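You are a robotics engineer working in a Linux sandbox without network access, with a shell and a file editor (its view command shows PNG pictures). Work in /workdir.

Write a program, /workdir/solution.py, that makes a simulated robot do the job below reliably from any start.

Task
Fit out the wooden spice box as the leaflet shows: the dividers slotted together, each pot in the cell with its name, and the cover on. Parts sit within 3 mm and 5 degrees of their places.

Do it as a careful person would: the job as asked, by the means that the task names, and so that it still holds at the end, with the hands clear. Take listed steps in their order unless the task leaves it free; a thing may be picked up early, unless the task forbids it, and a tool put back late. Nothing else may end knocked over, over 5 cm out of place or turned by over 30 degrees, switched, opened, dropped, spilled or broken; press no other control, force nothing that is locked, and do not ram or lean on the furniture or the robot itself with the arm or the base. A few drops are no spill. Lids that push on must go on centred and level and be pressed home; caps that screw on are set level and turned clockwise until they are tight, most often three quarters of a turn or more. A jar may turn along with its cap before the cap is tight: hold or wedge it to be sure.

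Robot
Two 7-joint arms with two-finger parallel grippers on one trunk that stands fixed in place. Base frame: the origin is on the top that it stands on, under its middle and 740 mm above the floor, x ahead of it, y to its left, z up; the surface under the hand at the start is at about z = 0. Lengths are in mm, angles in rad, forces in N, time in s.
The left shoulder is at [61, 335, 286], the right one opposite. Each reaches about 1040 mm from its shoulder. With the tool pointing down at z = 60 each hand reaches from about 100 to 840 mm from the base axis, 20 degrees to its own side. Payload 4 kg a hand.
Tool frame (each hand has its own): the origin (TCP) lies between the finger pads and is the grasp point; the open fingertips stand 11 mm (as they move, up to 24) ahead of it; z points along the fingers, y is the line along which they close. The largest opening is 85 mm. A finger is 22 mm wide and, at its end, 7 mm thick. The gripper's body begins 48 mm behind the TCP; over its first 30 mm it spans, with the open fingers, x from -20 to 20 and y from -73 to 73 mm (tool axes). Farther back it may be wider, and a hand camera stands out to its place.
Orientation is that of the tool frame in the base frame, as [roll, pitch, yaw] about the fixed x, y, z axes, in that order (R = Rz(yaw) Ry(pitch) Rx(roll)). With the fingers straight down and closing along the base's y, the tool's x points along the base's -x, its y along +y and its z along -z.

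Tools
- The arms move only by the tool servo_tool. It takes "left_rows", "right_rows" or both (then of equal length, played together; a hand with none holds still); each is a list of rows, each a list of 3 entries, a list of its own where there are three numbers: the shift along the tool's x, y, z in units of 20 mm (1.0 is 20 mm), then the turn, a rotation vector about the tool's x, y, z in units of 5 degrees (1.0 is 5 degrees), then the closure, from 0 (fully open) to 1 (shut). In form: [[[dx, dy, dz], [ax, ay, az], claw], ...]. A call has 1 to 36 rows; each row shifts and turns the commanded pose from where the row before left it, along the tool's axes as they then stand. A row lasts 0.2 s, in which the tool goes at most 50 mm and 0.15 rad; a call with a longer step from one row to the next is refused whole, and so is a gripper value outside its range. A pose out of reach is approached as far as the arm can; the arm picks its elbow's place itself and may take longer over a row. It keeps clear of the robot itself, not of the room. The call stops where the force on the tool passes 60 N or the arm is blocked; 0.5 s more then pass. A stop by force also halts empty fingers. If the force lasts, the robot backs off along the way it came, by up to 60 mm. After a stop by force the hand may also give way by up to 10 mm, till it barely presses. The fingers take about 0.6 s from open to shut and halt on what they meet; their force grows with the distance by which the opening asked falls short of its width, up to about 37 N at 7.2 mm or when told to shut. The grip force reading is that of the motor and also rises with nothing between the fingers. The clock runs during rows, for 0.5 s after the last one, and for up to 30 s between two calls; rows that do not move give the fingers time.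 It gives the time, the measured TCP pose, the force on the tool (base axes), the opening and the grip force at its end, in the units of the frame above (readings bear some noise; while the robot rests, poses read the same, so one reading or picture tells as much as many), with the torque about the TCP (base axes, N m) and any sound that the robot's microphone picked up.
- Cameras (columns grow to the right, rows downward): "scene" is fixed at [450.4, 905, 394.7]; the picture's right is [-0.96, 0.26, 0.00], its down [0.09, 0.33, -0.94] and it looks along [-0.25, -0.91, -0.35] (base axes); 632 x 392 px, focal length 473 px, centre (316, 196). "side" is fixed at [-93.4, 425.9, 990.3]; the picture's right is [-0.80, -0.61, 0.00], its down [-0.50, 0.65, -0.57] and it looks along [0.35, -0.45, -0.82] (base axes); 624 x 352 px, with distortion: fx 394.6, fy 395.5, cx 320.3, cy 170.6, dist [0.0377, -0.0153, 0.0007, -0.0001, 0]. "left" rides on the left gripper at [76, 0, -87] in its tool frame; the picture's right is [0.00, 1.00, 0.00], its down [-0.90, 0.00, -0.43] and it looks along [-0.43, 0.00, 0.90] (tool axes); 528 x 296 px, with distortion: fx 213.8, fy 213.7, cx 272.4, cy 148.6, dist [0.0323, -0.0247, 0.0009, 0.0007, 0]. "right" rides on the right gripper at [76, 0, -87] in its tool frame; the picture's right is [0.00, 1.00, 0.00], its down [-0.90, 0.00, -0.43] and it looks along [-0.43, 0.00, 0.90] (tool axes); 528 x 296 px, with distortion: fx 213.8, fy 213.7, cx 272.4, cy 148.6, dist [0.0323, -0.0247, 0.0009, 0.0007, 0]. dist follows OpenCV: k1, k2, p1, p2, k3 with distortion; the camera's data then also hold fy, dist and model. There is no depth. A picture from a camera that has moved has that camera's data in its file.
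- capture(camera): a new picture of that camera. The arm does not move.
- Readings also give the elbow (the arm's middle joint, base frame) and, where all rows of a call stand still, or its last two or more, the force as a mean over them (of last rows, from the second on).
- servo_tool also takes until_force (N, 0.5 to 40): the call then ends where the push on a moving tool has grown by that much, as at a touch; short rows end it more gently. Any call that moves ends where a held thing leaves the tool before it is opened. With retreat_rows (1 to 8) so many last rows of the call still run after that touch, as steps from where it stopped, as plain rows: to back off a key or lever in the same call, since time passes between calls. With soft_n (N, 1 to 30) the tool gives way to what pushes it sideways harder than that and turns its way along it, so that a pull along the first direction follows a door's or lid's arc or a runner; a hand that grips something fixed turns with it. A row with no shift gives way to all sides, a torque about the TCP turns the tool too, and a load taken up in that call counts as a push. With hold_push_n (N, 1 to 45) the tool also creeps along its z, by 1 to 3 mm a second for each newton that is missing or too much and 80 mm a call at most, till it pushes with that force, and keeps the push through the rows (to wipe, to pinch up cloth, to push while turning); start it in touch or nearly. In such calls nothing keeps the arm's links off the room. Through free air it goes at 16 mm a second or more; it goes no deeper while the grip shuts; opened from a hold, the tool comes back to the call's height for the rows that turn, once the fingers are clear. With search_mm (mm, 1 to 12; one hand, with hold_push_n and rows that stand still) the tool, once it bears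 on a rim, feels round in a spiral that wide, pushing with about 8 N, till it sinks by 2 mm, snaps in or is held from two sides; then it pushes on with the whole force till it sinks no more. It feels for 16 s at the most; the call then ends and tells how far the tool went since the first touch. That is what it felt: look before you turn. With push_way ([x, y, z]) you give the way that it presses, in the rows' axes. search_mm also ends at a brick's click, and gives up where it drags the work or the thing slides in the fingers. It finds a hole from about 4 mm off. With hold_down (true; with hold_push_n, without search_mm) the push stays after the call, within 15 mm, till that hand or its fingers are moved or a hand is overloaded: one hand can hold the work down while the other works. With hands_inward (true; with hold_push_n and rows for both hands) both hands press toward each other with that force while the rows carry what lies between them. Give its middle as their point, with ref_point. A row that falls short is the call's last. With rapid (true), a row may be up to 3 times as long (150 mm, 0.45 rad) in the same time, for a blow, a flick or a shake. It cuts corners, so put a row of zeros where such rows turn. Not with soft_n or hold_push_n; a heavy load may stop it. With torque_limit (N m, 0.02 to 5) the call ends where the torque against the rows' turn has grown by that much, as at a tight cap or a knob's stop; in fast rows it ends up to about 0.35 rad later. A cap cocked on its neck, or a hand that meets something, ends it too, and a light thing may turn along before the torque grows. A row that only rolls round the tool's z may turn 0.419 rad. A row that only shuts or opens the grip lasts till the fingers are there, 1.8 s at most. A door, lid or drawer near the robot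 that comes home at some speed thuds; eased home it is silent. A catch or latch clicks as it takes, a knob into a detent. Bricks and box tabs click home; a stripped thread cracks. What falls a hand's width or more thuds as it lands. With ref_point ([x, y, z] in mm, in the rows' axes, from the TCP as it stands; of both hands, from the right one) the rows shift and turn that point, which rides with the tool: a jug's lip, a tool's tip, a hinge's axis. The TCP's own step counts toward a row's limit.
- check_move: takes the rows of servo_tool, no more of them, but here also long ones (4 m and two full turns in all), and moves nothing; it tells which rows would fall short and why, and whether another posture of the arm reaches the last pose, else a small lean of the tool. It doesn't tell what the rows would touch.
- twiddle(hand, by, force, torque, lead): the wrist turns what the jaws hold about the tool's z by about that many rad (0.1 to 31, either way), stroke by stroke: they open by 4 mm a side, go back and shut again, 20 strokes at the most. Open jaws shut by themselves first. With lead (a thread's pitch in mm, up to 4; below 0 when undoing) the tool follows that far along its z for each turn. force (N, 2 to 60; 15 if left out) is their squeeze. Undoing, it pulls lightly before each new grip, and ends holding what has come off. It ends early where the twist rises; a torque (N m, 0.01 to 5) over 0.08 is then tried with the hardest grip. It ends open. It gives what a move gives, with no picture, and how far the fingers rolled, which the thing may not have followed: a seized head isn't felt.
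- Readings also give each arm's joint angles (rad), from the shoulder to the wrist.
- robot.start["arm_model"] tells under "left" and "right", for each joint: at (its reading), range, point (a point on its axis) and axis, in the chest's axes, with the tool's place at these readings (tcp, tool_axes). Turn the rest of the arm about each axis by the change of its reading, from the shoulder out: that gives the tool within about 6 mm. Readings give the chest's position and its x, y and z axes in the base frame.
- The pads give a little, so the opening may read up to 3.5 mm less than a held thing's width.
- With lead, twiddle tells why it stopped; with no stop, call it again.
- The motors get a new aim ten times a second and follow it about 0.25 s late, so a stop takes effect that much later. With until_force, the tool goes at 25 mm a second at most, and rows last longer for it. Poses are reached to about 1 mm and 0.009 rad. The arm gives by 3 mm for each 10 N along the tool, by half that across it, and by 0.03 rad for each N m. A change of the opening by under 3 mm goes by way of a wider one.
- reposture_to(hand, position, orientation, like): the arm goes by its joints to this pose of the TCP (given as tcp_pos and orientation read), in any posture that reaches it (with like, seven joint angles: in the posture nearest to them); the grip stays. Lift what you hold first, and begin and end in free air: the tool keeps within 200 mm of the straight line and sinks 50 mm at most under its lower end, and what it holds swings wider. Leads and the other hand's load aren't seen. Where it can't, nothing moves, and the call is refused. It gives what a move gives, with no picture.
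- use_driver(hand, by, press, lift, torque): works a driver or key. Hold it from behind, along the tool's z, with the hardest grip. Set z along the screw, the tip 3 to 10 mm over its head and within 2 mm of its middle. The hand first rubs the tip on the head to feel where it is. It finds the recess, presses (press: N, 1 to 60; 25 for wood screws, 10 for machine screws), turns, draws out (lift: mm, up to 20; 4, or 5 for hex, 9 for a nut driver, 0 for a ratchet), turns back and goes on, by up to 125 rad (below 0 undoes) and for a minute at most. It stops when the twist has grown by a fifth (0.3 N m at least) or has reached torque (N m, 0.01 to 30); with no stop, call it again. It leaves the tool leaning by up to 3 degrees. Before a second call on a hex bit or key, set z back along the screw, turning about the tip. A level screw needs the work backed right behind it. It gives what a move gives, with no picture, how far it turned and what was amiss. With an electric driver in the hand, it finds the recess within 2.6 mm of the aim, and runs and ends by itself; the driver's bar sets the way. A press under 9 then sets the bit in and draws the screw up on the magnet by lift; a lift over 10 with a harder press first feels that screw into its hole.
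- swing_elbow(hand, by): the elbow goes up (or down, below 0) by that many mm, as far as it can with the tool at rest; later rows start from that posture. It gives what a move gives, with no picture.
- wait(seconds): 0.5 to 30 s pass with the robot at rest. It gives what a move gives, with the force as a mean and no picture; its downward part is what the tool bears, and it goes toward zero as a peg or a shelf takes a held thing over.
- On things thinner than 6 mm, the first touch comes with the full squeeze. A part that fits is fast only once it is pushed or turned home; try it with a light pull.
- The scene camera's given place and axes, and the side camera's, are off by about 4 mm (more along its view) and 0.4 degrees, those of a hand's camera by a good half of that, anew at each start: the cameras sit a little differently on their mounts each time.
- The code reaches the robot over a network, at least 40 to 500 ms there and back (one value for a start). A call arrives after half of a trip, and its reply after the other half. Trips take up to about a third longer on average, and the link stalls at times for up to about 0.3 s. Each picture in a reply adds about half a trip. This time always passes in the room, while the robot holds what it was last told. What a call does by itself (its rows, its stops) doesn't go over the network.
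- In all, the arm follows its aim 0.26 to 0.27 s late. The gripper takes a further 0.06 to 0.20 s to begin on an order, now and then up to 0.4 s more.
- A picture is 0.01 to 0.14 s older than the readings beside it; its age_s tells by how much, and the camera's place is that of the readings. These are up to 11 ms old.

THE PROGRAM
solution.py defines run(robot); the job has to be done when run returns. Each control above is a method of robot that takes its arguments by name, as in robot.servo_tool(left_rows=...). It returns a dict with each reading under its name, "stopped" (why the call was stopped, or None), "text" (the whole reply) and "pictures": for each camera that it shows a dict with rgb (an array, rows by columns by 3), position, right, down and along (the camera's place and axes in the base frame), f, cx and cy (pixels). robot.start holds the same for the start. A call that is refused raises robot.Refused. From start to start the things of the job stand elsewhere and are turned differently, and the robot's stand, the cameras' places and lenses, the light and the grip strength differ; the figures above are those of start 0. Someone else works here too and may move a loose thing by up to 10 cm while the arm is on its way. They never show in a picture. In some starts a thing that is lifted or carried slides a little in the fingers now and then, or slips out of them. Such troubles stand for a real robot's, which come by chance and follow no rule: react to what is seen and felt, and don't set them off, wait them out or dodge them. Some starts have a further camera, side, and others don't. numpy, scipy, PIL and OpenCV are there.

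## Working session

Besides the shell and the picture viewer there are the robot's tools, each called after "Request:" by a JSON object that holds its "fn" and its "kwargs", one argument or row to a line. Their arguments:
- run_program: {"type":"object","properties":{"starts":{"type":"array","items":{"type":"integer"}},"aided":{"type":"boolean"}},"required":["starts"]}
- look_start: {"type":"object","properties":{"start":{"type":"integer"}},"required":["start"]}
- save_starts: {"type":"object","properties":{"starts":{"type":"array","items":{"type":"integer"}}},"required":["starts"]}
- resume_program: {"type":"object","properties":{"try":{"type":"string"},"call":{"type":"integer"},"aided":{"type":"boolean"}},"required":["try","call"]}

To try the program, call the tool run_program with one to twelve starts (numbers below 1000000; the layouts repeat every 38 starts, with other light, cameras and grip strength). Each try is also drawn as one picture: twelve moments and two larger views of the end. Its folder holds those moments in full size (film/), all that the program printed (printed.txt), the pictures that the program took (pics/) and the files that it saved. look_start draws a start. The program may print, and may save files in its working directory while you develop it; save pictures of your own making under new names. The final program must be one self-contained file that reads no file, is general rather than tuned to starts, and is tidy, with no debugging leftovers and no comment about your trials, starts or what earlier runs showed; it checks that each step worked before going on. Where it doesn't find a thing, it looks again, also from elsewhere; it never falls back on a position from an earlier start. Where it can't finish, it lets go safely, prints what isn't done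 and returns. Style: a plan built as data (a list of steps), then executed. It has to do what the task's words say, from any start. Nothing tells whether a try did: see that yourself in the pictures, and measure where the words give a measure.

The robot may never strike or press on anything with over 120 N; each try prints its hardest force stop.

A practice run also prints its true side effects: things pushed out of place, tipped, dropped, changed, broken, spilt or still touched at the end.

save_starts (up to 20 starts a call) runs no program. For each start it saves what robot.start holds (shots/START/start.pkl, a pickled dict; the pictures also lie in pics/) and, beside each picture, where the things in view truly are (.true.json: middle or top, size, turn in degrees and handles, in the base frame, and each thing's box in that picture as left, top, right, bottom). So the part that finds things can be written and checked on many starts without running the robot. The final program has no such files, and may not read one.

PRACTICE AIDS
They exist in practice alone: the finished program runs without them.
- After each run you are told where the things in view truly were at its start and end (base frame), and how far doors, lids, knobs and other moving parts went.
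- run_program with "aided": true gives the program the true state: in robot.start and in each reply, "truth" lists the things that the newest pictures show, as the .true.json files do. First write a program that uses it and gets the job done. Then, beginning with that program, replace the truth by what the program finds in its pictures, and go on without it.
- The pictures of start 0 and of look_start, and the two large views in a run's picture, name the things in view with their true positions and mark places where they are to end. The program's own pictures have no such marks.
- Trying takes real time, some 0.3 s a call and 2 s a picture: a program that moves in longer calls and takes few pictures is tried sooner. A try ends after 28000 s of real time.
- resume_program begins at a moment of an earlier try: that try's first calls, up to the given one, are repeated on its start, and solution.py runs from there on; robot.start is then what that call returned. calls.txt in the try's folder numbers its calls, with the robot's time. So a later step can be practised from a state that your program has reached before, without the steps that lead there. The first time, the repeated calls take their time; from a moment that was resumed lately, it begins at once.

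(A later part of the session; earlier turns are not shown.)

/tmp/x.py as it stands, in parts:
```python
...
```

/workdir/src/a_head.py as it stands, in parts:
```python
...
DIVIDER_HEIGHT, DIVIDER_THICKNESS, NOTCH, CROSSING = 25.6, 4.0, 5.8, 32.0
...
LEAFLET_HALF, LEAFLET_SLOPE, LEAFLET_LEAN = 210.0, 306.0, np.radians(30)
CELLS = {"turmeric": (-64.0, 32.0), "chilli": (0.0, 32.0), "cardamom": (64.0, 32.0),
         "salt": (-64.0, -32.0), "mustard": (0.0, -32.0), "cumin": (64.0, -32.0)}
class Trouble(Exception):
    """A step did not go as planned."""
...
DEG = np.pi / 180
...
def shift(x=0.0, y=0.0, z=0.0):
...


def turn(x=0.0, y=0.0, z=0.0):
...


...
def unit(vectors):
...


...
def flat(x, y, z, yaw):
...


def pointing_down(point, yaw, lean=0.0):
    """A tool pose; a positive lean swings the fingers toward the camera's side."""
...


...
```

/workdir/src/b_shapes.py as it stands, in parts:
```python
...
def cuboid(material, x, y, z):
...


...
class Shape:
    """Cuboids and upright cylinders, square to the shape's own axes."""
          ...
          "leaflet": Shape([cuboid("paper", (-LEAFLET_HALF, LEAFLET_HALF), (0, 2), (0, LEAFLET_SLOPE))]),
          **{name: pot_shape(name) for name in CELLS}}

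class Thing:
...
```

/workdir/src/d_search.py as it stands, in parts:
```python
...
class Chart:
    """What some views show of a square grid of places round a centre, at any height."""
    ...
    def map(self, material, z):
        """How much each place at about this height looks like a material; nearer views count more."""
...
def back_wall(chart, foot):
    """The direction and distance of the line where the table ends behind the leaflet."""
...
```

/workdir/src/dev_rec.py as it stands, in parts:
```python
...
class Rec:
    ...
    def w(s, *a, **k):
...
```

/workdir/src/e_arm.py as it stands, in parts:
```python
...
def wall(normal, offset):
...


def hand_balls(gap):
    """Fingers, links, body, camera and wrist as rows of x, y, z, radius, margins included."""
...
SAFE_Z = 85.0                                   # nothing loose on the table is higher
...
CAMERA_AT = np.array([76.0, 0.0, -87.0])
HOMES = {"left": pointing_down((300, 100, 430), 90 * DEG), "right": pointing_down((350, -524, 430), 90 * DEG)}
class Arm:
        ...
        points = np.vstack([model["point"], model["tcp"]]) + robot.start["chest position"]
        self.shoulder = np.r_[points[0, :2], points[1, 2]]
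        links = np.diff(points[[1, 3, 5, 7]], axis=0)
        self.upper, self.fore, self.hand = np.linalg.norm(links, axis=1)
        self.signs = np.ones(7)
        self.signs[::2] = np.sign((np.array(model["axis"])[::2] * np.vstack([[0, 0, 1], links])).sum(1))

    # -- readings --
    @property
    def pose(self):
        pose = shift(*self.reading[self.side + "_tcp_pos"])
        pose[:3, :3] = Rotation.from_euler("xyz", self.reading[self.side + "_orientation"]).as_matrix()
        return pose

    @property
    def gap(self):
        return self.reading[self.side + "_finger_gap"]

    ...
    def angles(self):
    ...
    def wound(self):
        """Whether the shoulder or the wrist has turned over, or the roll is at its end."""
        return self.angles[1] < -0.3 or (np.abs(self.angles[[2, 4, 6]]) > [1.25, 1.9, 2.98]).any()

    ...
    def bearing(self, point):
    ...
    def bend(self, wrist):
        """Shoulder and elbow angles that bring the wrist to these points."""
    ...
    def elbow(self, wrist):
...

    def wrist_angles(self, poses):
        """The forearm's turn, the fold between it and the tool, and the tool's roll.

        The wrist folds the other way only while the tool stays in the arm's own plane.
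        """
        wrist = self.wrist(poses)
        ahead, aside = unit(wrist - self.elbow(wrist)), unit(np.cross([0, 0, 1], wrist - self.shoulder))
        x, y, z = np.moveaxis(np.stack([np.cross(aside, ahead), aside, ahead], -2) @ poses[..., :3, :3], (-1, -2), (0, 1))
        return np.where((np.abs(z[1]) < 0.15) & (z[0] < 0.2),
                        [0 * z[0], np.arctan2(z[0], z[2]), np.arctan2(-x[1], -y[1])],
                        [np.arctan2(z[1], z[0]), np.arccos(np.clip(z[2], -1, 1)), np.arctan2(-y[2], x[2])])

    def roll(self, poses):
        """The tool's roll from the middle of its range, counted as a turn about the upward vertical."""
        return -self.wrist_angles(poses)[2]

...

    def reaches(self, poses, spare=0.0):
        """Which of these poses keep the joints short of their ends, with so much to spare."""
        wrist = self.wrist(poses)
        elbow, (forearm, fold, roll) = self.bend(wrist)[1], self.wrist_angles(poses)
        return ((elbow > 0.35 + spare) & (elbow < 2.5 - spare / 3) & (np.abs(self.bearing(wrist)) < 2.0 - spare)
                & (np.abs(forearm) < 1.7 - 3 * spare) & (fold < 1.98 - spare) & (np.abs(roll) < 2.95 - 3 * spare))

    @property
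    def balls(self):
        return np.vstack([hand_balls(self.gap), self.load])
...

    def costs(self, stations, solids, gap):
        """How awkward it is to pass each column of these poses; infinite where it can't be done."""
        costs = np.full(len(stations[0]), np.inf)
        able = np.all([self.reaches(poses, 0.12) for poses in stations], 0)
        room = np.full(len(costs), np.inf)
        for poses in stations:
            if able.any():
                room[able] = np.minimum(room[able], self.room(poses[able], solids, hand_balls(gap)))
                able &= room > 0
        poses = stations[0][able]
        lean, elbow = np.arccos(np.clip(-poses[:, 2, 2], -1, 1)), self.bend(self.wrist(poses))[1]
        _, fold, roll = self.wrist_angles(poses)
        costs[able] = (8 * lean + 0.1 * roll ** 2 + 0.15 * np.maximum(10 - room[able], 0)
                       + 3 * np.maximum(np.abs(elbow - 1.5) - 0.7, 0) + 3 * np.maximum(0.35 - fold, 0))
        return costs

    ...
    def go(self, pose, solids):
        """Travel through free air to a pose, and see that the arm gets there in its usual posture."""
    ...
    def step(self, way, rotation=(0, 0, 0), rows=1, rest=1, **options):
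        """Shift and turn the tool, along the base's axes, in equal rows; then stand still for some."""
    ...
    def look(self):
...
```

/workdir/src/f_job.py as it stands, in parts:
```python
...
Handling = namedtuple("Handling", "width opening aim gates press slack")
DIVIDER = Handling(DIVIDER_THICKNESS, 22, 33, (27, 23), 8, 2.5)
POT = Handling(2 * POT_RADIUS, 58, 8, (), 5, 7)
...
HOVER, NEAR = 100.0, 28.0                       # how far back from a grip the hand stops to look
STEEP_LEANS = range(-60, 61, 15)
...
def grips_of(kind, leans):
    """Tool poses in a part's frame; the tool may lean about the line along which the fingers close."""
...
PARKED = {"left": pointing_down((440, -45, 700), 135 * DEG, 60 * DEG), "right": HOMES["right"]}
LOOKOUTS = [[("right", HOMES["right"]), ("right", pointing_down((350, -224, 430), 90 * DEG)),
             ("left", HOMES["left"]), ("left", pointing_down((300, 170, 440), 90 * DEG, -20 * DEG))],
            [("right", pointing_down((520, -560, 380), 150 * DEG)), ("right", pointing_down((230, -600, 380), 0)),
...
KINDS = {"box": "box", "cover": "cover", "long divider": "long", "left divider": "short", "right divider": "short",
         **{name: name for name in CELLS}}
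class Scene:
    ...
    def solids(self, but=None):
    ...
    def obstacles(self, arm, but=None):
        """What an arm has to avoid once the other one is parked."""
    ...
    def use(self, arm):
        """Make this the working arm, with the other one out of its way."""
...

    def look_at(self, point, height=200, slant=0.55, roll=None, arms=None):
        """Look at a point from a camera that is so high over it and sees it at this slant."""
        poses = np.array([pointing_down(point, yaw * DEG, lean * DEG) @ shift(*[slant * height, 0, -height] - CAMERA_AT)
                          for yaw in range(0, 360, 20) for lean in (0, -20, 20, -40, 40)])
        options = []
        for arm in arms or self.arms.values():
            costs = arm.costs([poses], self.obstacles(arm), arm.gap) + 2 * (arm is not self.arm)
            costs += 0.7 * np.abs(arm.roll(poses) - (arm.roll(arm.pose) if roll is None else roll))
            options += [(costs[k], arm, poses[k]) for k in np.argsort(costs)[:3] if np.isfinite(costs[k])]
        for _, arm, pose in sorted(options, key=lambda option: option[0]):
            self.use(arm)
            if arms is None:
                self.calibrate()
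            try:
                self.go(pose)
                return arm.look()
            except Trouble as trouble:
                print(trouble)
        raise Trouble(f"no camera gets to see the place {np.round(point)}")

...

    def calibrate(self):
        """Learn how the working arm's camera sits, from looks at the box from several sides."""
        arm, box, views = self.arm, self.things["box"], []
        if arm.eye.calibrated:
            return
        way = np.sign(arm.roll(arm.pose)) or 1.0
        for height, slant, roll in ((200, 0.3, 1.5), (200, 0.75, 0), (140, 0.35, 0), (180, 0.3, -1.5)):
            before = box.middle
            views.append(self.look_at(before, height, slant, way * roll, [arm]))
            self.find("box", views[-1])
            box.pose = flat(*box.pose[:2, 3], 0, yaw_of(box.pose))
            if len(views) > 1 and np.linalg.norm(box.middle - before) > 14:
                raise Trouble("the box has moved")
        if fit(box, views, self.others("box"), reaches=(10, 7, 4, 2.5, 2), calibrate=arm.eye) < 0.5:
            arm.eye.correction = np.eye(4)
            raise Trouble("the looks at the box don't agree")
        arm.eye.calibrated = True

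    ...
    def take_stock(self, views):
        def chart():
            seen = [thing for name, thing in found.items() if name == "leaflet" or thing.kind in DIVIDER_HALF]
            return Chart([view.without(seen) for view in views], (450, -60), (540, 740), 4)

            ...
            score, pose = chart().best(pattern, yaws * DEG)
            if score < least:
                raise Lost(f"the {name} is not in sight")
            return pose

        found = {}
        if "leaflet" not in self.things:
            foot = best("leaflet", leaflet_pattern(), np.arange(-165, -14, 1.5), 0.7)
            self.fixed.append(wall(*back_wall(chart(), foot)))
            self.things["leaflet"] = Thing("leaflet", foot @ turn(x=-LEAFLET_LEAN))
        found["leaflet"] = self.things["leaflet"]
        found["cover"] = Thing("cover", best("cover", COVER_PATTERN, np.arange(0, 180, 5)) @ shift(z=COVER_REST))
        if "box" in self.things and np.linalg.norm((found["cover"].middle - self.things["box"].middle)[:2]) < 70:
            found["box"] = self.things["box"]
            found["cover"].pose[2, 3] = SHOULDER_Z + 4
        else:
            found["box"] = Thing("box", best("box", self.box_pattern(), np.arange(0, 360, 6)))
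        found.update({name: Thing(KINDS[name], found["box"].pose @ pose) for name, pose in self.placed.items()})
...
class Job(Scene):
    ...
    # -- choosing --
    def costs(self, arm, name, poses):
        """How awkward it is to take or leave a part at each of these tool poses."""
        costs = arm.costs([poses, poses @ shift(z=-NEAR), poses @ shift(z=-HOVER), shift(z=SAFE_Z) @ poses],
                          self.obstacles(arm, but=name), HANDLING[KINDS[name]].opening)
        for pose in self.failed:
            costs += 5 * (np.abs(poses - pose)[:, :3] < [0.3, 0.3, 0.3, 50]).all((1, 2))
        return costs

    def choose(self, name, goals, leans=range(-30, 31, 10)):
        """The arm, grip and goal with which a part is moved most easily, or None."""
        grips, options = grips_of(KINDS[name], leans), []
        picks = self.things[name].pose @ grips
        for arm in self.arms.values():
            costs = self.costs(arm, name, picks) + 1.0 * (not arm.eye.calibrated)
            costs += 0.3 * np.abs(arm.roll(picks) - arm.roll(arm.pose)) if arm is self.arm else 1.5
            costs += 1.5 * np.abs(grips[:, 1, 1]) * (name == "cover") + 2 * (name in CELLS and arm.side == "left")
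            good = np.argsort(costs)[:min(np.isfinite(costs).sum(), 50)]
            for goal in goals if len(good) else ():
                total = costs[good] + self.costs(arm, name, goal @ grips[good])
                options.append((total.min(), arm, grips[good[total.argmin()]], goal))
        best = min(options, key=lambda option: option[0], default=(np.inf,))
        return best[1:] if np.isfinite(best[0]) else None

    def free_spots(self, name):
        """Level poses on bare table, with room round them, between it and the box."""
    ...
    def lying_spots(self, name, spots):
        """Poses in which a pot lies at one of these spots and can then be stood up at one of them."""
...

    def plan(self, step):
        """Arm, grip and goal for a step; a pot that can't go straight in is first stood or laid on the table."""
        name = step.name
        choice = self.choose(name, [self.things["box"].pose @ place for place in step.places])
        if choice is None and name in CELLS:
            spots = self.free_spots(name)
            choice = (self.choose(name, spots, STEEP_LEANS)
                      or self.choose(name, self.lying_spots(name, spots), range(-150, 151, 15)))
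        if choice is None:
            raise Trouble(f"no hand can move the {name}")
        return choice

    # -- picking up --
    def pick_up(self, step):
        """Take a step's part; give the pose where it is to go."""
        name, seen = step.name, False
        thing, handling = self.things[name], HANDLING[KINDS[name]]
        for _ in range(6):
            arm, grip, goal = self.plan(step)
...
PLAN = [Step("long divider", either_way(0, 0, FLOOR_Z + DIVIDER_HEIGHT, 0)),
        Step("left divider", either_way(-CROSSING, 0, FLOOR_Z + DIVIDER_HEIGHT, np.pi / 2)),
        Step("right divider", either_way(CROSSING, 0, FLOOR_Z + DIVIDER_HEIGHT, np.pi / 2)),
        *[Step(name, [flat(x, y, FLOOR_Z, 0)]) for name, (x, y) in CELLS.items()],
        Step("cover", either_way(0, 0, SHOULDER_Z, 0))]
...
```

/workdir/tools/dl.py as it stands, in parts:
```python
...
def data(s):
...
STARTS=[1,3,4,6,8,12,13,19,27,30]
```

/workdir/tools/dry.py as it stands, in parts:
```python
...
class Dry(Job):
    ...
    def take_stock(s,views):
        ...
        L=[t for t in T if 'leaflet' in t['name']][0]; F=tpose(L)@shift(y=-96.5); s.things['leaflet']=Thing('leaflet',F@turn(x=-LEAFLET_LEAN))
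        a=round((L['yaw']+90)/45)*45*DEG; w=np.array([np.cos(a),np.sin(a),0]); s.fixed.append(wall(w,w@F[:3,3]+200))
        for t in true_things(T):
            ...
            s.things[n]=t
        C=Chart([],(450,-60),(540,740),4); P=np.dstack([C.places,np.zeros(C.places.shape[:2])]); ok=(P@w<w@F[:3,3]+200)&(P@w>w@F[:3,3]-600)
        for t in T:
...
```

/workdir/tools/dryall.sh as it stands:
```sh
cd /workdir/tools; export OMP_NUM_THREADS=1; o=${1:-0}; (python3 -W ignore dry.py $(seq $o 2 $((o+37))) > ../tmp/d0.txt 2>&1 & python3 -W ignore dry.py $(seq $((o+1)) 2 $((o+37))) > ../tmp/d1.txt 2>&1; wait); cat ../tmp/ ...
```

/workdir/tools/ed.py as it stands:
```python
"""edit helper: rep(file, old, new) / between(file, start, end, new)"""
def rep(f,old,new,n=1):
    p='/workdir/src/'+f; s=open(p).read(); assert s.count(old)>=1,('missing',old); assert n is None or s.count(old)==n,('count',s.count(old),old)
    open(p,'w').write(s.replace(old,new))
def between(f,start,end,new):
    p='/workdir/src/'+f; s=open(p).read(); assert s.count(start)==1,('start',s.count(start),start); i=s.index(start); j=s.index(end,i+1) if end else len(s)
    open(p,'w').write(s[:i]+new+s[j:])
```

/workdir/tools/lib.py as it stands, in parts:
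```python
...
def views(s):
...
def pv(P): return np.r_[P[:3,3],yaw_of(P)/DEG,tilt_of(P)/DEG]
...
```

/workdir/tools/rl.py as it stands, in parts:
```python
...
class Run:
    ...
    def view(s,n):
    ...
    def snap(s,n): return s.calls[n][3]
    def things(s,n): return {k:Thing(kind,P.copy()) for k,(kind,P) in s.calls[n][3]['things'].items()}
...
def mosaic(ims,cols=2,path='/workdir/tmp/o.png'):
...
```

View /workdir/shots/13/pics/000_scene.png

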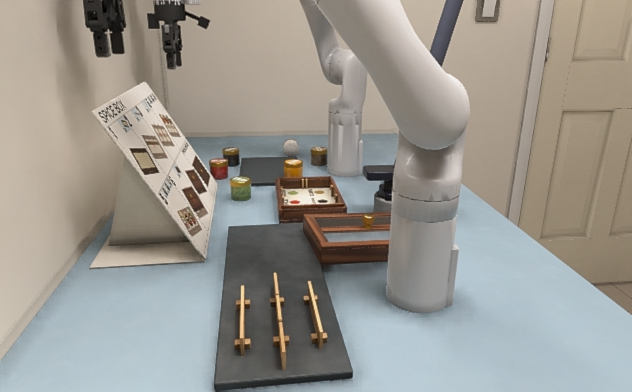

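```bash
cd /workdir/tools; python3 - <<'E'
from ed import *
between('f_job.py','    def free_spots(self, name):','    def lying_spots(','''    def free_spots(self, name):
        """Level poses on bare table with room round them, some near the right arm's base and some far from it."""
        bare = (self.table.map("table", 0) > 0.5).astype(np.uint8)
        margin = self.table.cell * cv2.distanceTransform(cv2.medianBlur(bare, 5), cv2.DIST_L2, 3)[::6, ::6].ravel()
        points = np.c_[self.table.places[::6, ::6].reshape(-1, 2), np.full(len(margin), 30)][margin > 42]
        room = np.min([solid(points) for solid in self.solids(but=name)[1:]], 0)
        reach = np.linalg.norm((points - self.arms["right"].shoulder)[:, :2], axis=-1)
        costs = 0.3 * np.linalg.norm(points - self.things["box"].middle, axis=-1) + 4 * np.maximum(120 - room, 0)
        spots, free = [], room > 50
        for wanted in (350, 450, 520, 560, 600, 640):
            if free.any():
                spots.append(points[free][(costs + 3 * np.abs(reach - wanted))[free].argmin()])
                free &= np.linalg.norm(points - spots[-1], axis=-1) > 90
        return [flat(*spot[:2], 0, yaw * DEG) for spot in spots for yaw in range(0, 360, 15)]

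''')
E
python3 -W ignore /tmp/x.py 13 salt | tail -55; for n in 13 27; do python3 -W ignore dry3.py $n | uniq | cut -c1-220 | head -20; done
```

```text
[array([ 270., -608.]), array([ 414., -608.]), array([294., 136.]), array([ 366., -800.]), array([ 462., -776.]), array([-90., 280.])]
[ 270. -608.] -60 ..+++........++++.......
[ 270. -608.] -45 .##########+++###.......
[ 270. -608.] -30 .################.......
[ 270. -608.] -15 ###################....#
[ 270. -608.] 0 ###################....#
[ 270. -608.] 15 .################.......
[ 270. -608.] 30 ........................
[ 270. -608.] 45 ........................
[ 270. -608.] 60 ........................
[ 414. -608.] -60 ..+++..........+++......
[ 414. -608.] -45 ..####.......++++#......
[ 414. -608.] -30 .########+++++++###.....
[ 414. -608.] -15 #####################..#
[ 414. -608.] 0 ####################....
[ 414. -608.] 15 .##################.....
[ 414. -608.] 30 ..++###..##..#####......
[ 414. -608.] 45 ........................
[ 414. -608.] 60 ........................
[294. 136.] -60 +........++...........++
[294. 136.] -45 +.......#+++.........+++
[294. 136.] -30 ##.....####+++.....#++++
[294. 136.] -15 ###...##################
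[294. 136.] 0 ###....#################
[294. 136.] 15 ##......################
[294. 136.] 30 #.......++++##..#..#####
[294. 136.] 45 .........+++#........#++
[294. 136.] 60 ..........+...........+.
[ 366. -800.] -60 .++...........+++.......
[ 366. -800.] -45 ####..........++#.......
[ 366. -800.] -30 #####.......+++####....#
[ 366. -800.] -15 ###################...##
[ 366. -800.] 0 ###################....#
[ 366. -800.] 15 ##################.....#
[ 366. -800.] 30 +++####.##.######.......
[ 366. -800.] 45 ..++#...#...####........
[ 366. -800.] 60 ..++.........##.........
[ 462. -776.] -60 .++............++.......
[ 462. -776.] -45 .###...........+++......
[ 462. -776.] -30 #####.........+++###...#
[ 462. -776.] -15 #######....+++++####...#
[ 462. -776.] 0 ###################....#
[ 462. -776.] 15 ++++###############.....
[ 462. -776.] 30 ..+++#####.######.......
[ 462. -776.] 45 ...+++...#...###........
[ 462. -776.] 60 ...++........##.........
[-90. 280.] -60 ...........++...........
[-90. 280.] -45 ...........+++..........
[-90. 280.] -30 ........#+++++..........
[-90. 280.] -15 .........+++++++........
[-90. 280.] 0 +++++.....++++++++++++++
[-90. 280.] 15 ++++..............++++++
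[-90. 280.] 30 ++.................+#+++
[-90. 280.] 45 ++.................+...+
[-90. 280.] 60 +......................+
salt right [ 196. -526.   25.] [-0.08  1.    0.  ] -> [ 389. -806.   24.] [-0.97  0.26  0.  ] tool [-0.02  0.26 -0.97] [-0.25  0.07 -0.97] [ 2.28 -0.19  0.54 -0.21] [1.09 0.16 1.24 0.57]
salt right [ 366. -800.   24.] [-0.97  0.26  0.  ] -> [ 366. -800.    0.] [0. 0. 1.] tool [ 0.48 -0.13 -0.87] [ 0.75  0.43 -0.5 ] [ 1.85 -1.18  0.47 -1.08] [ 1.15 -0.92  1.45  2.46]
True
chilli right [ 179. -454.   25.] [-0.4   0.92  0.  ] -> [ 492. -511.   24.] [-0.26  0.97  0.  ] tool [-0.2   0.46 -0.87] [-0.13  0.48 -0.87] [ 2.23 -0.13  0.75 -0.06] [ 1.39 -0.35  1.23 -0.51]
chilli right [ 486. -488.   23.] [-0.26  0.97 -0.  ] -> [ 486. -752.    0.] [0. 0. 1.] tool [ 0.13 -0.48 -0.87] [ 0.61  0.61 -0.5 ] [2.08 1.24 0.54 0.67] [ 0.88 -0.9   1.56  2.33]
True
```

```bash
cd /workdir/tools; cat dl.py; python3 - <<'E'
from lib import *
for s in range(38):
    try:
        d=data(s); print(s,[(l['tag'],l['side'][0]) for l in d['log']][:7],len(d['log']))
    except Exception as e: pass
E
```

```text
import pickle,glob,numpy as np,cv2,sys
sys.path.insert(0,'/workdir/tools')
from sheet import sheet
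def data(s):
    return pickle.load(open(sorted(glob.glob(f'/workdir/runs/*_start{s}/data.pkl'))[-1],'rb'))
STARTS=[1,3,4,6,8,12,13,19,27,30]
1 [('survey', 'r'), ('survey', 'l'), ('survey', 'l'), ('survey', 'r'), ('box', 'r'), ('box', 'r'), ('turmeric pot', 'r')] 22
3 [('survey', 'r'), ('survey', 'l'), ('survey', 'l'), ('survey', 'r'), ('box', 'r'), ('box', 'r'), ('turmeric pot', 'r')] 22
4 [('survey', 'r'), ('survey', 'l'), ('survey', 'l'), ('survey', 'r'), ('box', 'r'), ('box', 'r'), ('turmeric pot', 'r')] 21
6 [('survey', 'r'), ('survey', 'l'), ('survey', 'l'), ('survey', 'r'), ('box', 'r'), ('box', 'r'), ('turmeric pot', 'r')] 22
8 [('survey', 'r'), ('survey', 'l'), ('survey', 'l'), ('survey', 'r'), ('box', 'r'), ('box', 'r'), ('turmeric pot', 'r')] 22
12 [('survey', 'r'), ('survey', 'l'), ('survey', 'l'), ('survey', 'r'), ('box', 'r'), ('box', 'r'), ('turmeric pot', 'r')] 22
13 [('survey', 'r'), ('survey', 'l'), ('survey', 'l'), ('survey', 'r'), ('box', 'r'), ('box', 'r'), ('turmeric pot', 'r')] 22
19 [('survey', 'r'), ('survey', 'l'), ('survey', 'l'), ('survey', 'r'), ('box', 'r'), ('box', 'r'), ('turmeric pot', 'r')] 22
27 [('survey', 'r'), ('survey', 'l'), ('survey', 'l'), ('survey', 'r'), ('box', 'r'), ('box', 'r'), ('turmeric pot', 'r')] 22
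30 [('survey', 'r'), ('survey', 'l'), ('survey', 'l'), ('survey', 'r'), ('box', 'r'), ('box', 'r'), ('turmeric pot', 'r')] 22
```

```bash
cd /workdir/tools; python3 -W ignore - <<'E'
from lib import *
from rl import mosaic
ims=[]
for s in STARTS:
    vs,T=views(s); vs=[v for v in vs if v.tag=='survey']
    C=Chart(vs,(350,-160),(640,900),4); m=C.map('table',0)
    im=(np.clip(m,0,1)*255).astype(np.uint8)[::-1,::-1]; im=cv2.cvtColor(np.ascontiguousarray(im),cv2.COLOR_GRAY2BGR)
    def px(x,y): return int((C.ys[-1]-y)/4),int((C.xs[-1]-x)/4)
    cv2.circle(im,px(61,-335),int(560/4),(0,0,255),1); cv2.circle(im,px(61,-335),4,(0,0,255),-1); cv2.circle(im,px(61,335),4,(0,0,255),-1)
    cv2.rectangle(im,px(-90,-800),px(990,680),(0,255,0),1); cv2.putText(im,str(s),(5,20),0,.7,(0,255,255),2)
    ims.append(im)
mosaic(ims,4)
E
```

```text
(no output)
```

View /workdir/tmp/o.png

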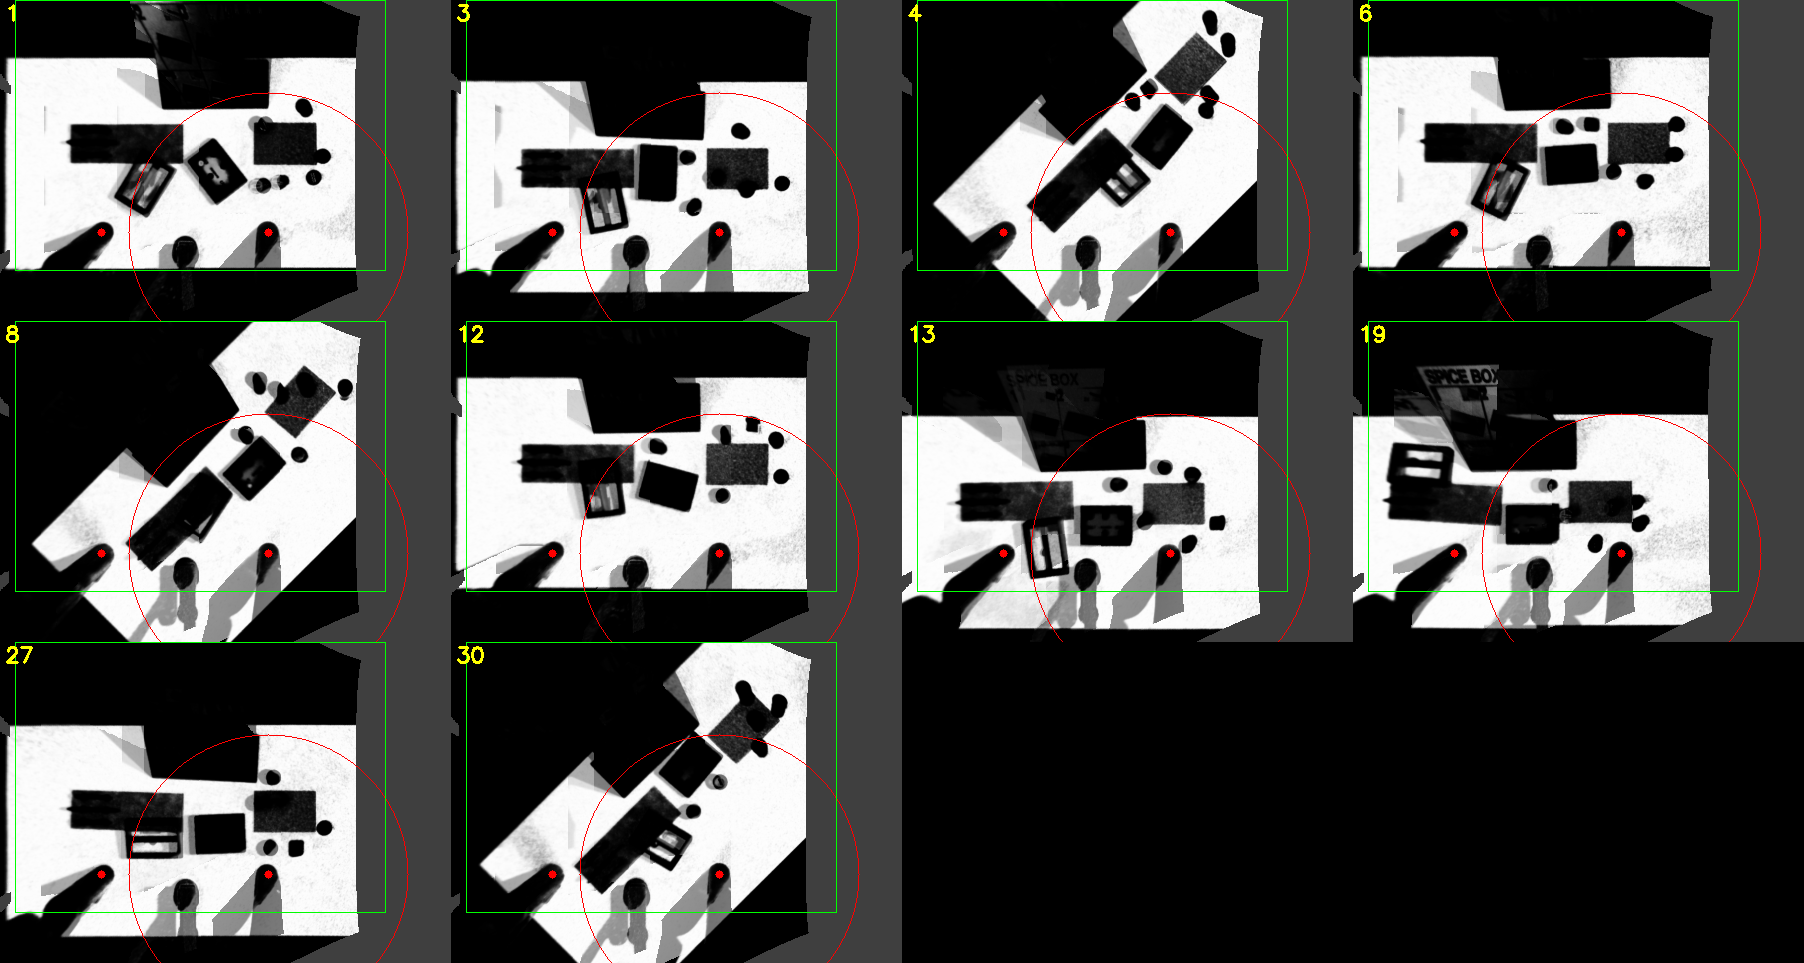

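```bash
cd /workdir/tools; python3 -W ignore - <<'E'
from rl import *
ims=[]
for name in ('013_start13','013_start27','012_start4','013_start19'):
    R=Run(name); vs=[R.view(n) for n in R.pics[:4]]
    C=Chart(vs,(350,-160),(640,900),4); m=C.map('table',0)
    im=(np.clip(m,0,1)*255).astype(np.uint8)[::-1,::-1]; im=cv2.cvtColor(np.ascontiguousarray(im),cv2.COLOR_GRAY2BGR)
    def px(x,y): return int((C.ys[-1]-y)/4),int((C.xs[-1]-x)/4)
    cv2.circle(im,px(61,-335),int(560/4),(0,0,255),1); cv2.circle(im,px(61,-335),4,(0,0,255),-1); cv2.circle(im,px(61,335),4,(0,0,255),-1)
    cv2.rectangle(im,px(-90,-800),px(990,680),(0,255,0),1)
    ims.append(im)
R=Run('013_start13')
for n in (24,35,37,40,42,44,46,48,50,52,54,56):
    im=np.ascontiguousarray(R.view(n).raw[...,::-1]); cv2.putText(im,str(n),(5,20),0,.7,(0,255,255),2); ims.append(im)
mosaic(ims,4)
E
```

```text
(no output)
```

View /workdir/tmp/o.png

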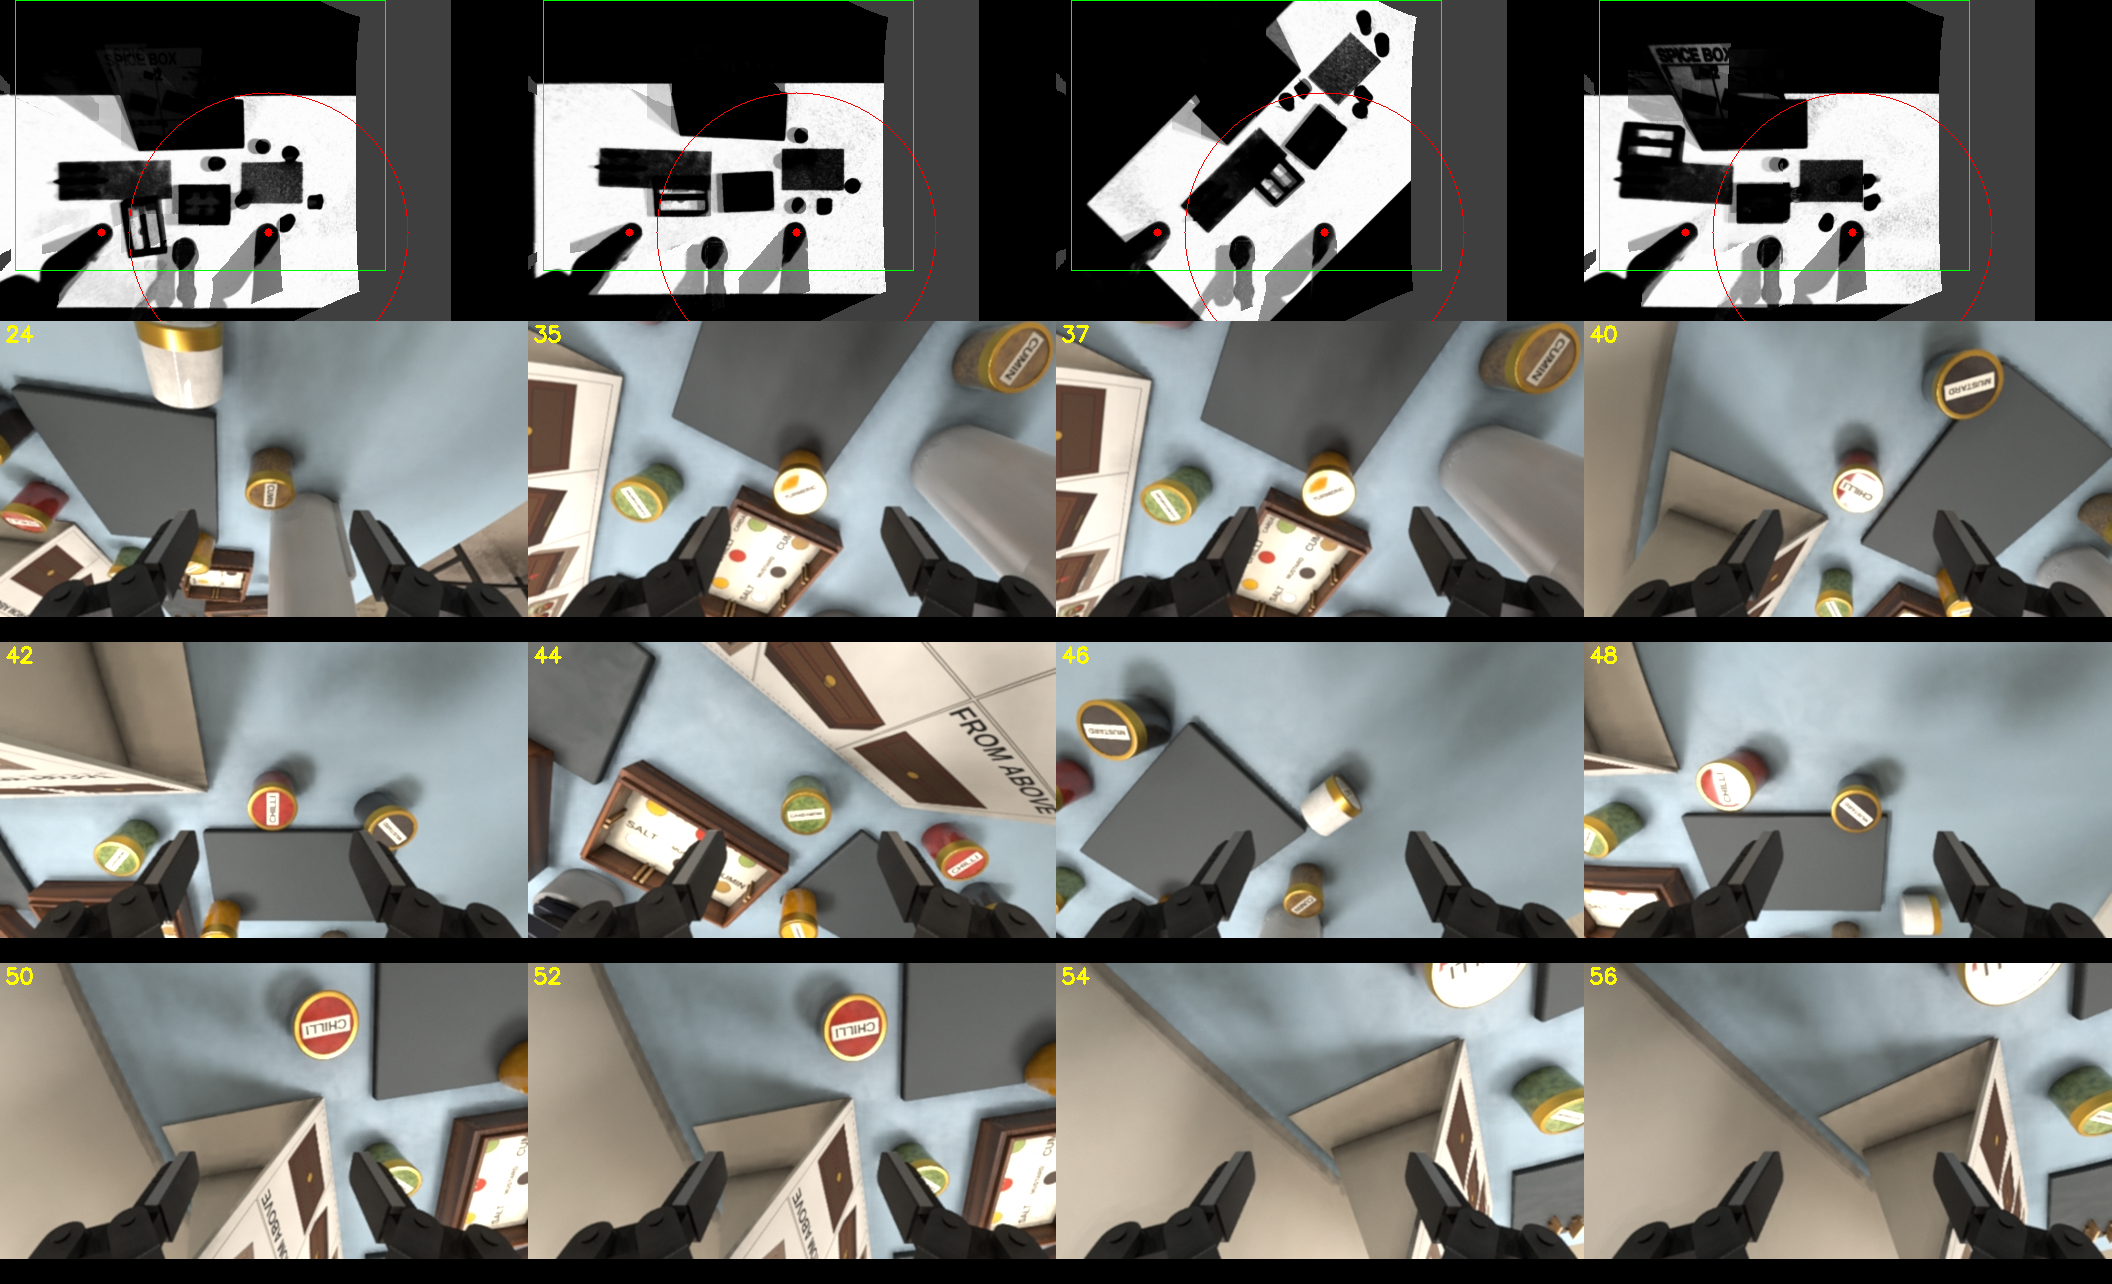

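```bash
cd /workdir/tools; cat ../runs/013_start19/printed.txt | uniq -c; grep -n "survey $" -A14 ../runs/013_start19/trace.txt | head -16 | cut -c1-100; grep -n "plan\|!" ../runs/013_start19/trace.txt | head -20 | cut -c1-120; python3 -W ignore - <<'E'
from rl import *
import types
R=Run('013_start19'); n=R.pics[-1]
J=Job(types.SimpleNamespace(start=R.start)); J.things=R.things(n); J.placed=R.snap(n)['placed']
F=J.things['leaflet'].pose@turn(x=LEAFLET_LEAN); w=np.array([1.,0,0]); J.fixed.append(wall(w,612))
name='right divider'
for k,t in J.things.items(): print(k,pv(t.pose))
names=['floor','trunk','post','lb','rb','wall']+[k for k in J.things if k!=name]+['p1','p2','p3','p4']
for a in J.arms.values():
  for tag,pose in (('pick',J.things[name].pose),('place',J.things['box'].pose@PLAN[2].places[0]),('place2',J.things['box'].pose@PLAN[2].places[1])):
    for lean in(-30,-20,-10,0,10,20,30):
      o=[]
      for P in pose@grips_of(KINDS[name],[lean])[:2]:
        st=np.array([P,P@shift(z=-NEAR),P@shift(z=-HOVER),shift(z=SAFE_Z)@P]); Rm=np.array([a.room(st,[x],hand_balls(22)).min() for x in J.obstacles(a,name)])
        o.append('%s r%.1f room%.0f@%s c%.1f'%(''.join(map(str,a.reaches(st,.12)*1)),a.roll(P),Rm.min(),names[Rm.argmin()],J.costs(a,name,P[None])[0]))
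      if a.side=='left': print(a.side,tag,lean,' | '.join(o))
E
```

```text
      1 The long divider is in its place.
      1 The left divider is in its place.
      8 right divider: no hand can move the right divider
      1 Not done: right divider, turmeric, chilli, cardamom, salt, mustard, cumin, cover
      1 clock 394 calls 152 cpu 83
47:    survey 
48-        leaflet [394.   60.    0.  -88.5  30. ]
49-        cover [410. 440.   7.  85.   0.]
50-        box [185.4  21.   -0.  -90.    0. ]
51-        long divider [274.  480.   37.6  84.    0. ]
52-        left divider [226.  488.   37.6  84.    0. ]
53-        right divider [322.  480.   37.6  84.    0. ]
54-        turmeric [ 271.6 -399.9    7.7   -6.    11.3]
55-        cumin [ 113.3 -233.6   -0.  -132.     0. ]
56-        cardamom [ 189.5 -419.5   -0.  -105.     0. ]
57-        salt [331.5 -55.1   0.    0.1   0. ]
58-        chilli [ 250.8 -297.1   12.     1.5    0. ]
59-        mustard [ 223.7 -132.5   12.   -97.5    0. ] (29.5s)
60-    plan long divider left tool [275.9 497.9  45.2] lean 0 (0.1s)
61-#38 123s use>go>go r[19] [ 351.1 -524.9  430. ] F [ 0.2 -0.7 -0.2] gap 85.2 J [-0.1  0.1  0.5  1.
--
60:    plan long divider left tool [275.9 497.9  45.2] lean 0 (0.1s)
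84:    plan long divider left tool [273.5 506.8  45.2] lean 0 (0.1s)
129:    plan left divider left tool [228.2 509.   46.5] lean 10 (0.1s)
135:    plan left divider left tool [225.6 512.5  46.5] lean 10 (0.1s)
183:   ! plan Trouble no hand can move the right divider
184:   ! plan Trouble no hand can move the right divider
185:   ! plan Trouble no hand can move the right divider
222:   ! plan Trouble no hand can move the right divider
223:   ! plan Trouble no hand can move the right divider
224:   ! plan Trouble no hand can move the right divider
262:   ! plan Trouble no hand can move the right divider
263:   ! plan Trouble no hand can move the right divider
leaflet [394.   60.    0.  -88.5  30. ]
cover [410. 440.   7.  85.   0.]
box [186.  24.   0. -90.   0.]
long divider [186.   24.   34.1 -90.    0. ]
left divider [186.   56.   34.1  -0.    0. ]
right divider [322.  484.   37.6  84.    0. ]
turmeric [ 272.32 -400.06    7.72   -6.43   11.33]
cumin [ 113.13 -233.4     0.   -132.03    0.  ]
cardamom [ 189.47 -419.2    -0.   -105.      0.  ]
salt [331.33 -54.96   0.    -0.     0.  ]
chilli [ 250.46 -297.14   12.      1.5     0.  ]
mustard [ 223.1  -132.98   12.    -97.48    0.  ]
left pick -30 0011 r-0.0 room-2@cover cinf | 1111 r0.3 room-3@cover cinf
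left pick -20 0011 r-0.4 room-1@cover cinf | 1111 r0.4 room-2@cover cinf
left pick -10 1111 r-1.2 room-2@cover cinf | 1111 r0.6 room-2@cover cinf
left pick 0 1111 r-2.2 room-2@cover cinf | 1111 r0.9 room-2@cover cinf
left pick 10 1111 r-2.6 room-2@cover cinf | 1111 r1.8 room-2@cover cinf
left pick 20 0000 r-2.7 room-2@cover cinf | 0111 r2.7 room-2@cover cinf
left pick 30 0000 r-2.8 room-3@cover cinf | 0011 r3.1 room-3@cover cinf
left place -30 1111 r-0.5 room-79@post cinf | 1111 r0.5 room7@long divider c4.7
left place -20 1111 r-0.8 room-36@post cinf | 1111 r0.6 room5@long divider c3.5
left place -10 1111 r-1.3 room-5@post cinf | 1111 r0.8 room4@long divider c2.3
left place 0 1111 r-1.9 room3@long divider c1.4 | 1111 r1.2 room3@long divider c1.2
left place 10 1111 r-2.3 room1@long divider c3.2 | 1111 r1.8 room1@long divider c3.0
left place 20 1111 r-2.5 room-1@long divider cinf | 1111 r2.3 room-1@long divider cinf
left place 30 0011 r-2.7 room-4@long divider cinf | 0111 r2.7 room-44@post cinf
left place2 -30 1111 r0.5 room7@long divider c4.7 | 1111 r-0.5 room-79@post cinf
left place2 -20 1111 r0.6 room5@long divider c3.5 | 1111 r-0.8 room-36@post cinf
left place2 -10 1111 r0.8 room4@long divider c2.3 | 1111 r-1.3 room-5@post cinf
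left place2 0 1111 r1.2 room3@long divider c1.2 | 1111 r-1.9 room3@long divider c1.4
left place2 10 1111 r1.8 room1@long divider c3.0 | 1111 r-2.3 room1@long divider c3.2
left place2 20 1111 r2.3 room-1@long divider cinf | 1111 r-2.5 room-1@long divider cinf
left place2 30 0111 r2.7 room-44@post cinf | 0011 r-2.7 room-4@long divider cinf
```

```bash
cd /workdir/tools; python3 - <<'E'
from ed import *
between('e_arm.py','    def wrist_angles(self, poses):','    def roll(self','''    def wrist_angles(self, poses):
        """The forearm's turn, the fold between it and the tool, and the tool's roll."""
        wrist = self.wrist(poses)
        ahead, aside = unit(wrist - self.elbow(wrist)), unit(np.cross([0, 0, 1], wrist - self.shoulder))
        rest = np.stack([np.cross(aside, ahead), aside, ahead], -2) @ poses[..., :3, :3]
        return (np.arctan2(rest[..., 1, 2], rest[..., 0, 2]), np.arccos(np.clip(rest[..., 2, 2], -1, 1)),
                np.arctan2(-rest[..., 2, 1], rest[..., 2, 0]))

''')
between('e_arm.py','    def reaches(self','    @property\n    def balls','''    def reaches(self, poses, spare=0.0):
        """Which of these poses keep the joints short of their ends and the wrist bent, with so much to spare."""
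        wrist = self.wrist(poses)
        elbow, (forearm, fold, roll) = self.bend(wrist)[1], self.wrist_angles(poses)
        return ((elbow > 0.35 + spare) & (elbow < 2.5 - spare / 3) & (fold > 0.2 + spare / 2) & (fold < 1.98 - spare)
                & (np.abs(self.bearing(wrist)) < 2.0 - spare) & (np.abs(forearm) < 1.7 - 2 * spare)
                & (np.abs(roll) < 2.95 - 2.5 * spare))

''')
rep('e_arm.py',"3 * np.maximum(0.35 - fold, 0))","3 * np.maximum(0.45 - fold, 0))")
rep('e_arm.py','''        return self.angles[1] < -0.3 or (np''','''        return min(self.angles[[1, 5]]) < -0.3 or (np''')
rep('e_arm.py','''    def costs(self, stations, solids, gap):
        """How awkward it is to pass each column of these poses; infinite where it can't be done."""''','''    def costs(self, stations, solids, gap, least=0.0):
        """How awkward it is to pass each column of these poses; infinite without the least room."""''')
rep('e_arm.py','able &= room > 0','able &= room > least')
rep('e_arm.py','''0.15 * np.maximum(10 - room[able], 0)
''','''np.interp(room[able], [-10, 0, 10], [20, 1.5, 0])
''')
rep('f_job.py','Handling(DIVIDER_THICKNESS, 22,','Handling(DIVIDER_THICKNESS, 15,')
rep('f_job.py','''LOOKOUTS = [[("right", HOMES["right"]), ("right", pointing_down((350, -224, 430), 90 * DEG)),
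''','''LOOKOUTS = [[("right", pointing_down((350, -224, 430), 90 * DEG)),
             ("right", pointing_down((350, -600, 430), 90 * DEG, -25 * DEG)), ("right", HOMES["right"]),
''')
rep('f_job.py','(450, -60), (540, 740), 4)','(450, -110), (540, 790), 4)')
between('f_job.py','    def look_at(self','    def calibrate(','''    def look_at(self, point, height=200, slant=0.55, roll=None, arms=None, away=0):
        """Look at a point from so high over it and at this slant, with the camera so far away from where it is."""
        poses = np.array([pointing_down(point, yaw * DEG, lean * DEG) @ shift(*[slant * height, 0, -height] - CAMERA_AT)
                          for yaw in range(0, 360, 20) for lean in (0, -20, 20, -40, 40)])
        moved = np.linalg.norm((poses - self.arm.pose)[:, :3] @ np.r_[CAMERA_AT, 1], axis=-1)
        options = []
        for arm in arms or self.arms.values():
            costs = arm.costs([poses], self.obstacles(arm), arm.gap) + 2 * (arm is not self.arm)
            costs += 0.7 * np.abs(arm.roll(poses) - (arm.roll(arm.pose) if roll is None else roll))
            costs += 0.15 * np.maximum(away - moved, 0)
            options += [(costs[k], arm, poses[k]) for k in np.argsort(costs)[:3] if np.isfinite(costs[k])]
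        for _, arm, pose in sorted(options, key=lambda option: option[0]):
            self.use(arm)
            if arms is None:
                self.calibrate()
            try:
                self.go(pose)
                return arm.look()
            except Trouble as trouble:
                print(trouble)
        raise Trouble(f"no camera gets to see the place {np.round(point)}")

    def look_again(self, point, height=200):
        """Look at a point from another side than the working hand's camera does now."""
        roll = self.arm.roll(self.arm.pose)
        return self.look_at(point, height, roll=roll - np.copysign(0.85, roll), arms=[self.arm], away=80)

''')
rep('f_job.py','''            self.fixed.append(wall(*back_wall(chart(), foot)))
''','''            self.fixed += [wall(*back_wall(chart(), foot)), Thing("stand", foot).distance]
''')
rep('b_shapes.py','''          **{name: pot_shape''','''          "stand": Shape([cuboid("paper", (-LEAFLET_HALF, LEAFLET_HALF), (z * np.tan(LEAFLET_LEAN), 200), (0, z))
                          for z in (40, 120, 200)]),
          **{name: pot_shape''')
rep('f_job.py','''    def costs(self, arm, name, poses):''','''    def costs(self, arm, name, poses, least=0.0):''')
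rep('f_job.py','''HANDLING[KINDS[name]].opening)
        for pose in self.failed''','''HANDLING[KINDS[name]].opening, least)
        for pose in self.failed''')
rep('f_job.py','''    def choose(self, name, goals, leans=range(-30, 31, 10)):''','''    def choose(self, name, goals, leans=range(-30, 31, 10), least=0.0):''')
rep('f_job.py','''costs = self.costs(arm, name, picks) + 1.0''','''costs = self.costs(arm, name, picks, least) + 1.0''')
between('f_job.py','    def plan(self, step):','    # -- picking up','''    def plan(self, step):
        """Arm, grip and goal for a step; a pot that can't go straight in is first stood or laid on the table."""
        name = step.name
        for least in (0, -6):                   # where there is no other way, a finger may brush past a neighbour
            choice = self.choose(name, [self.things["box"].pose @ place for place in step.places], least=least)
            if choice is None and name in CELLS:
                spots = self.free_spots(name)
                choice = (self.choose(name, spots, STEEP_LEANS, least)
                          or self.choose(name, self.lying_spots(name, spots), range(-150, 151, 15), least))
            if choice:
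                return choice
        raise Trouble(f"no hand can move the {name}")

''')
s=open('dry.py').read().replace('(450,-60),(540,740),4','(450,-110),(540,790),4').replace("s.fixed.append(wall(w,w@F[:3,3]+200))","s.fixed+=[wall(w,w@F[:3,3]+215),Thing('stand',F).distance]").replace('w@F[:3,3]-600','w@F[:3,3]-630'); open('dry.py','w').write(s)
E
time bash dryall.sh 0 | grep -E '\*|FAIL|:.*[a-z] [a-z]+ [a-z]';  bash dryall.sh 38 | grep -E '\*|FAIL|:.*[a-z] [a-z]+ [a-z]'
```

```text
 1 4 OK turm:r/19 chil:r* chil:r/30* card:r* card:r/30* salt:r/30 
 1 6 OK card:r* card:r/30* salt:r/10 must:r/16 
 1 12 OK turm:r/9 salt:r/18 must:r* must:r/30* 
 1 13 OK long:r/29 left:r/30 righ:l/9 card:r/10 salt:r/15* salt:r/30* cumi:r/29 
 1 27 OK long:l/10 left:r/10 chil:r/29* chil:r/30* card:r/9 must:r/9 cumi:r/29 
 1 42 OK turm:r/20 chil:r* chil:r/30* card:r* card:r/30* salt:r/30 
 1 44 OK chil:r/12 card:r* card:r/30* salt:r/10 must:r/16 
 1 50 OK turm:l/9 salt:r/19 must:r/30* 
 1 72 OK turm:r/30* turm:r/9 salt:r/9 cumi:r/9 
 1 51 OK long:r/29 left:r/29 righ:l/9 salt:l/45* cumi:r/30 
 1 65 OK long:l/10 left:r/9 chil:r/29* chil:r/29* card:r/10 must:r/10 cumi:r/30 
real	3m1.532s
user	5m24.676s
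sys	0m0.465s
```

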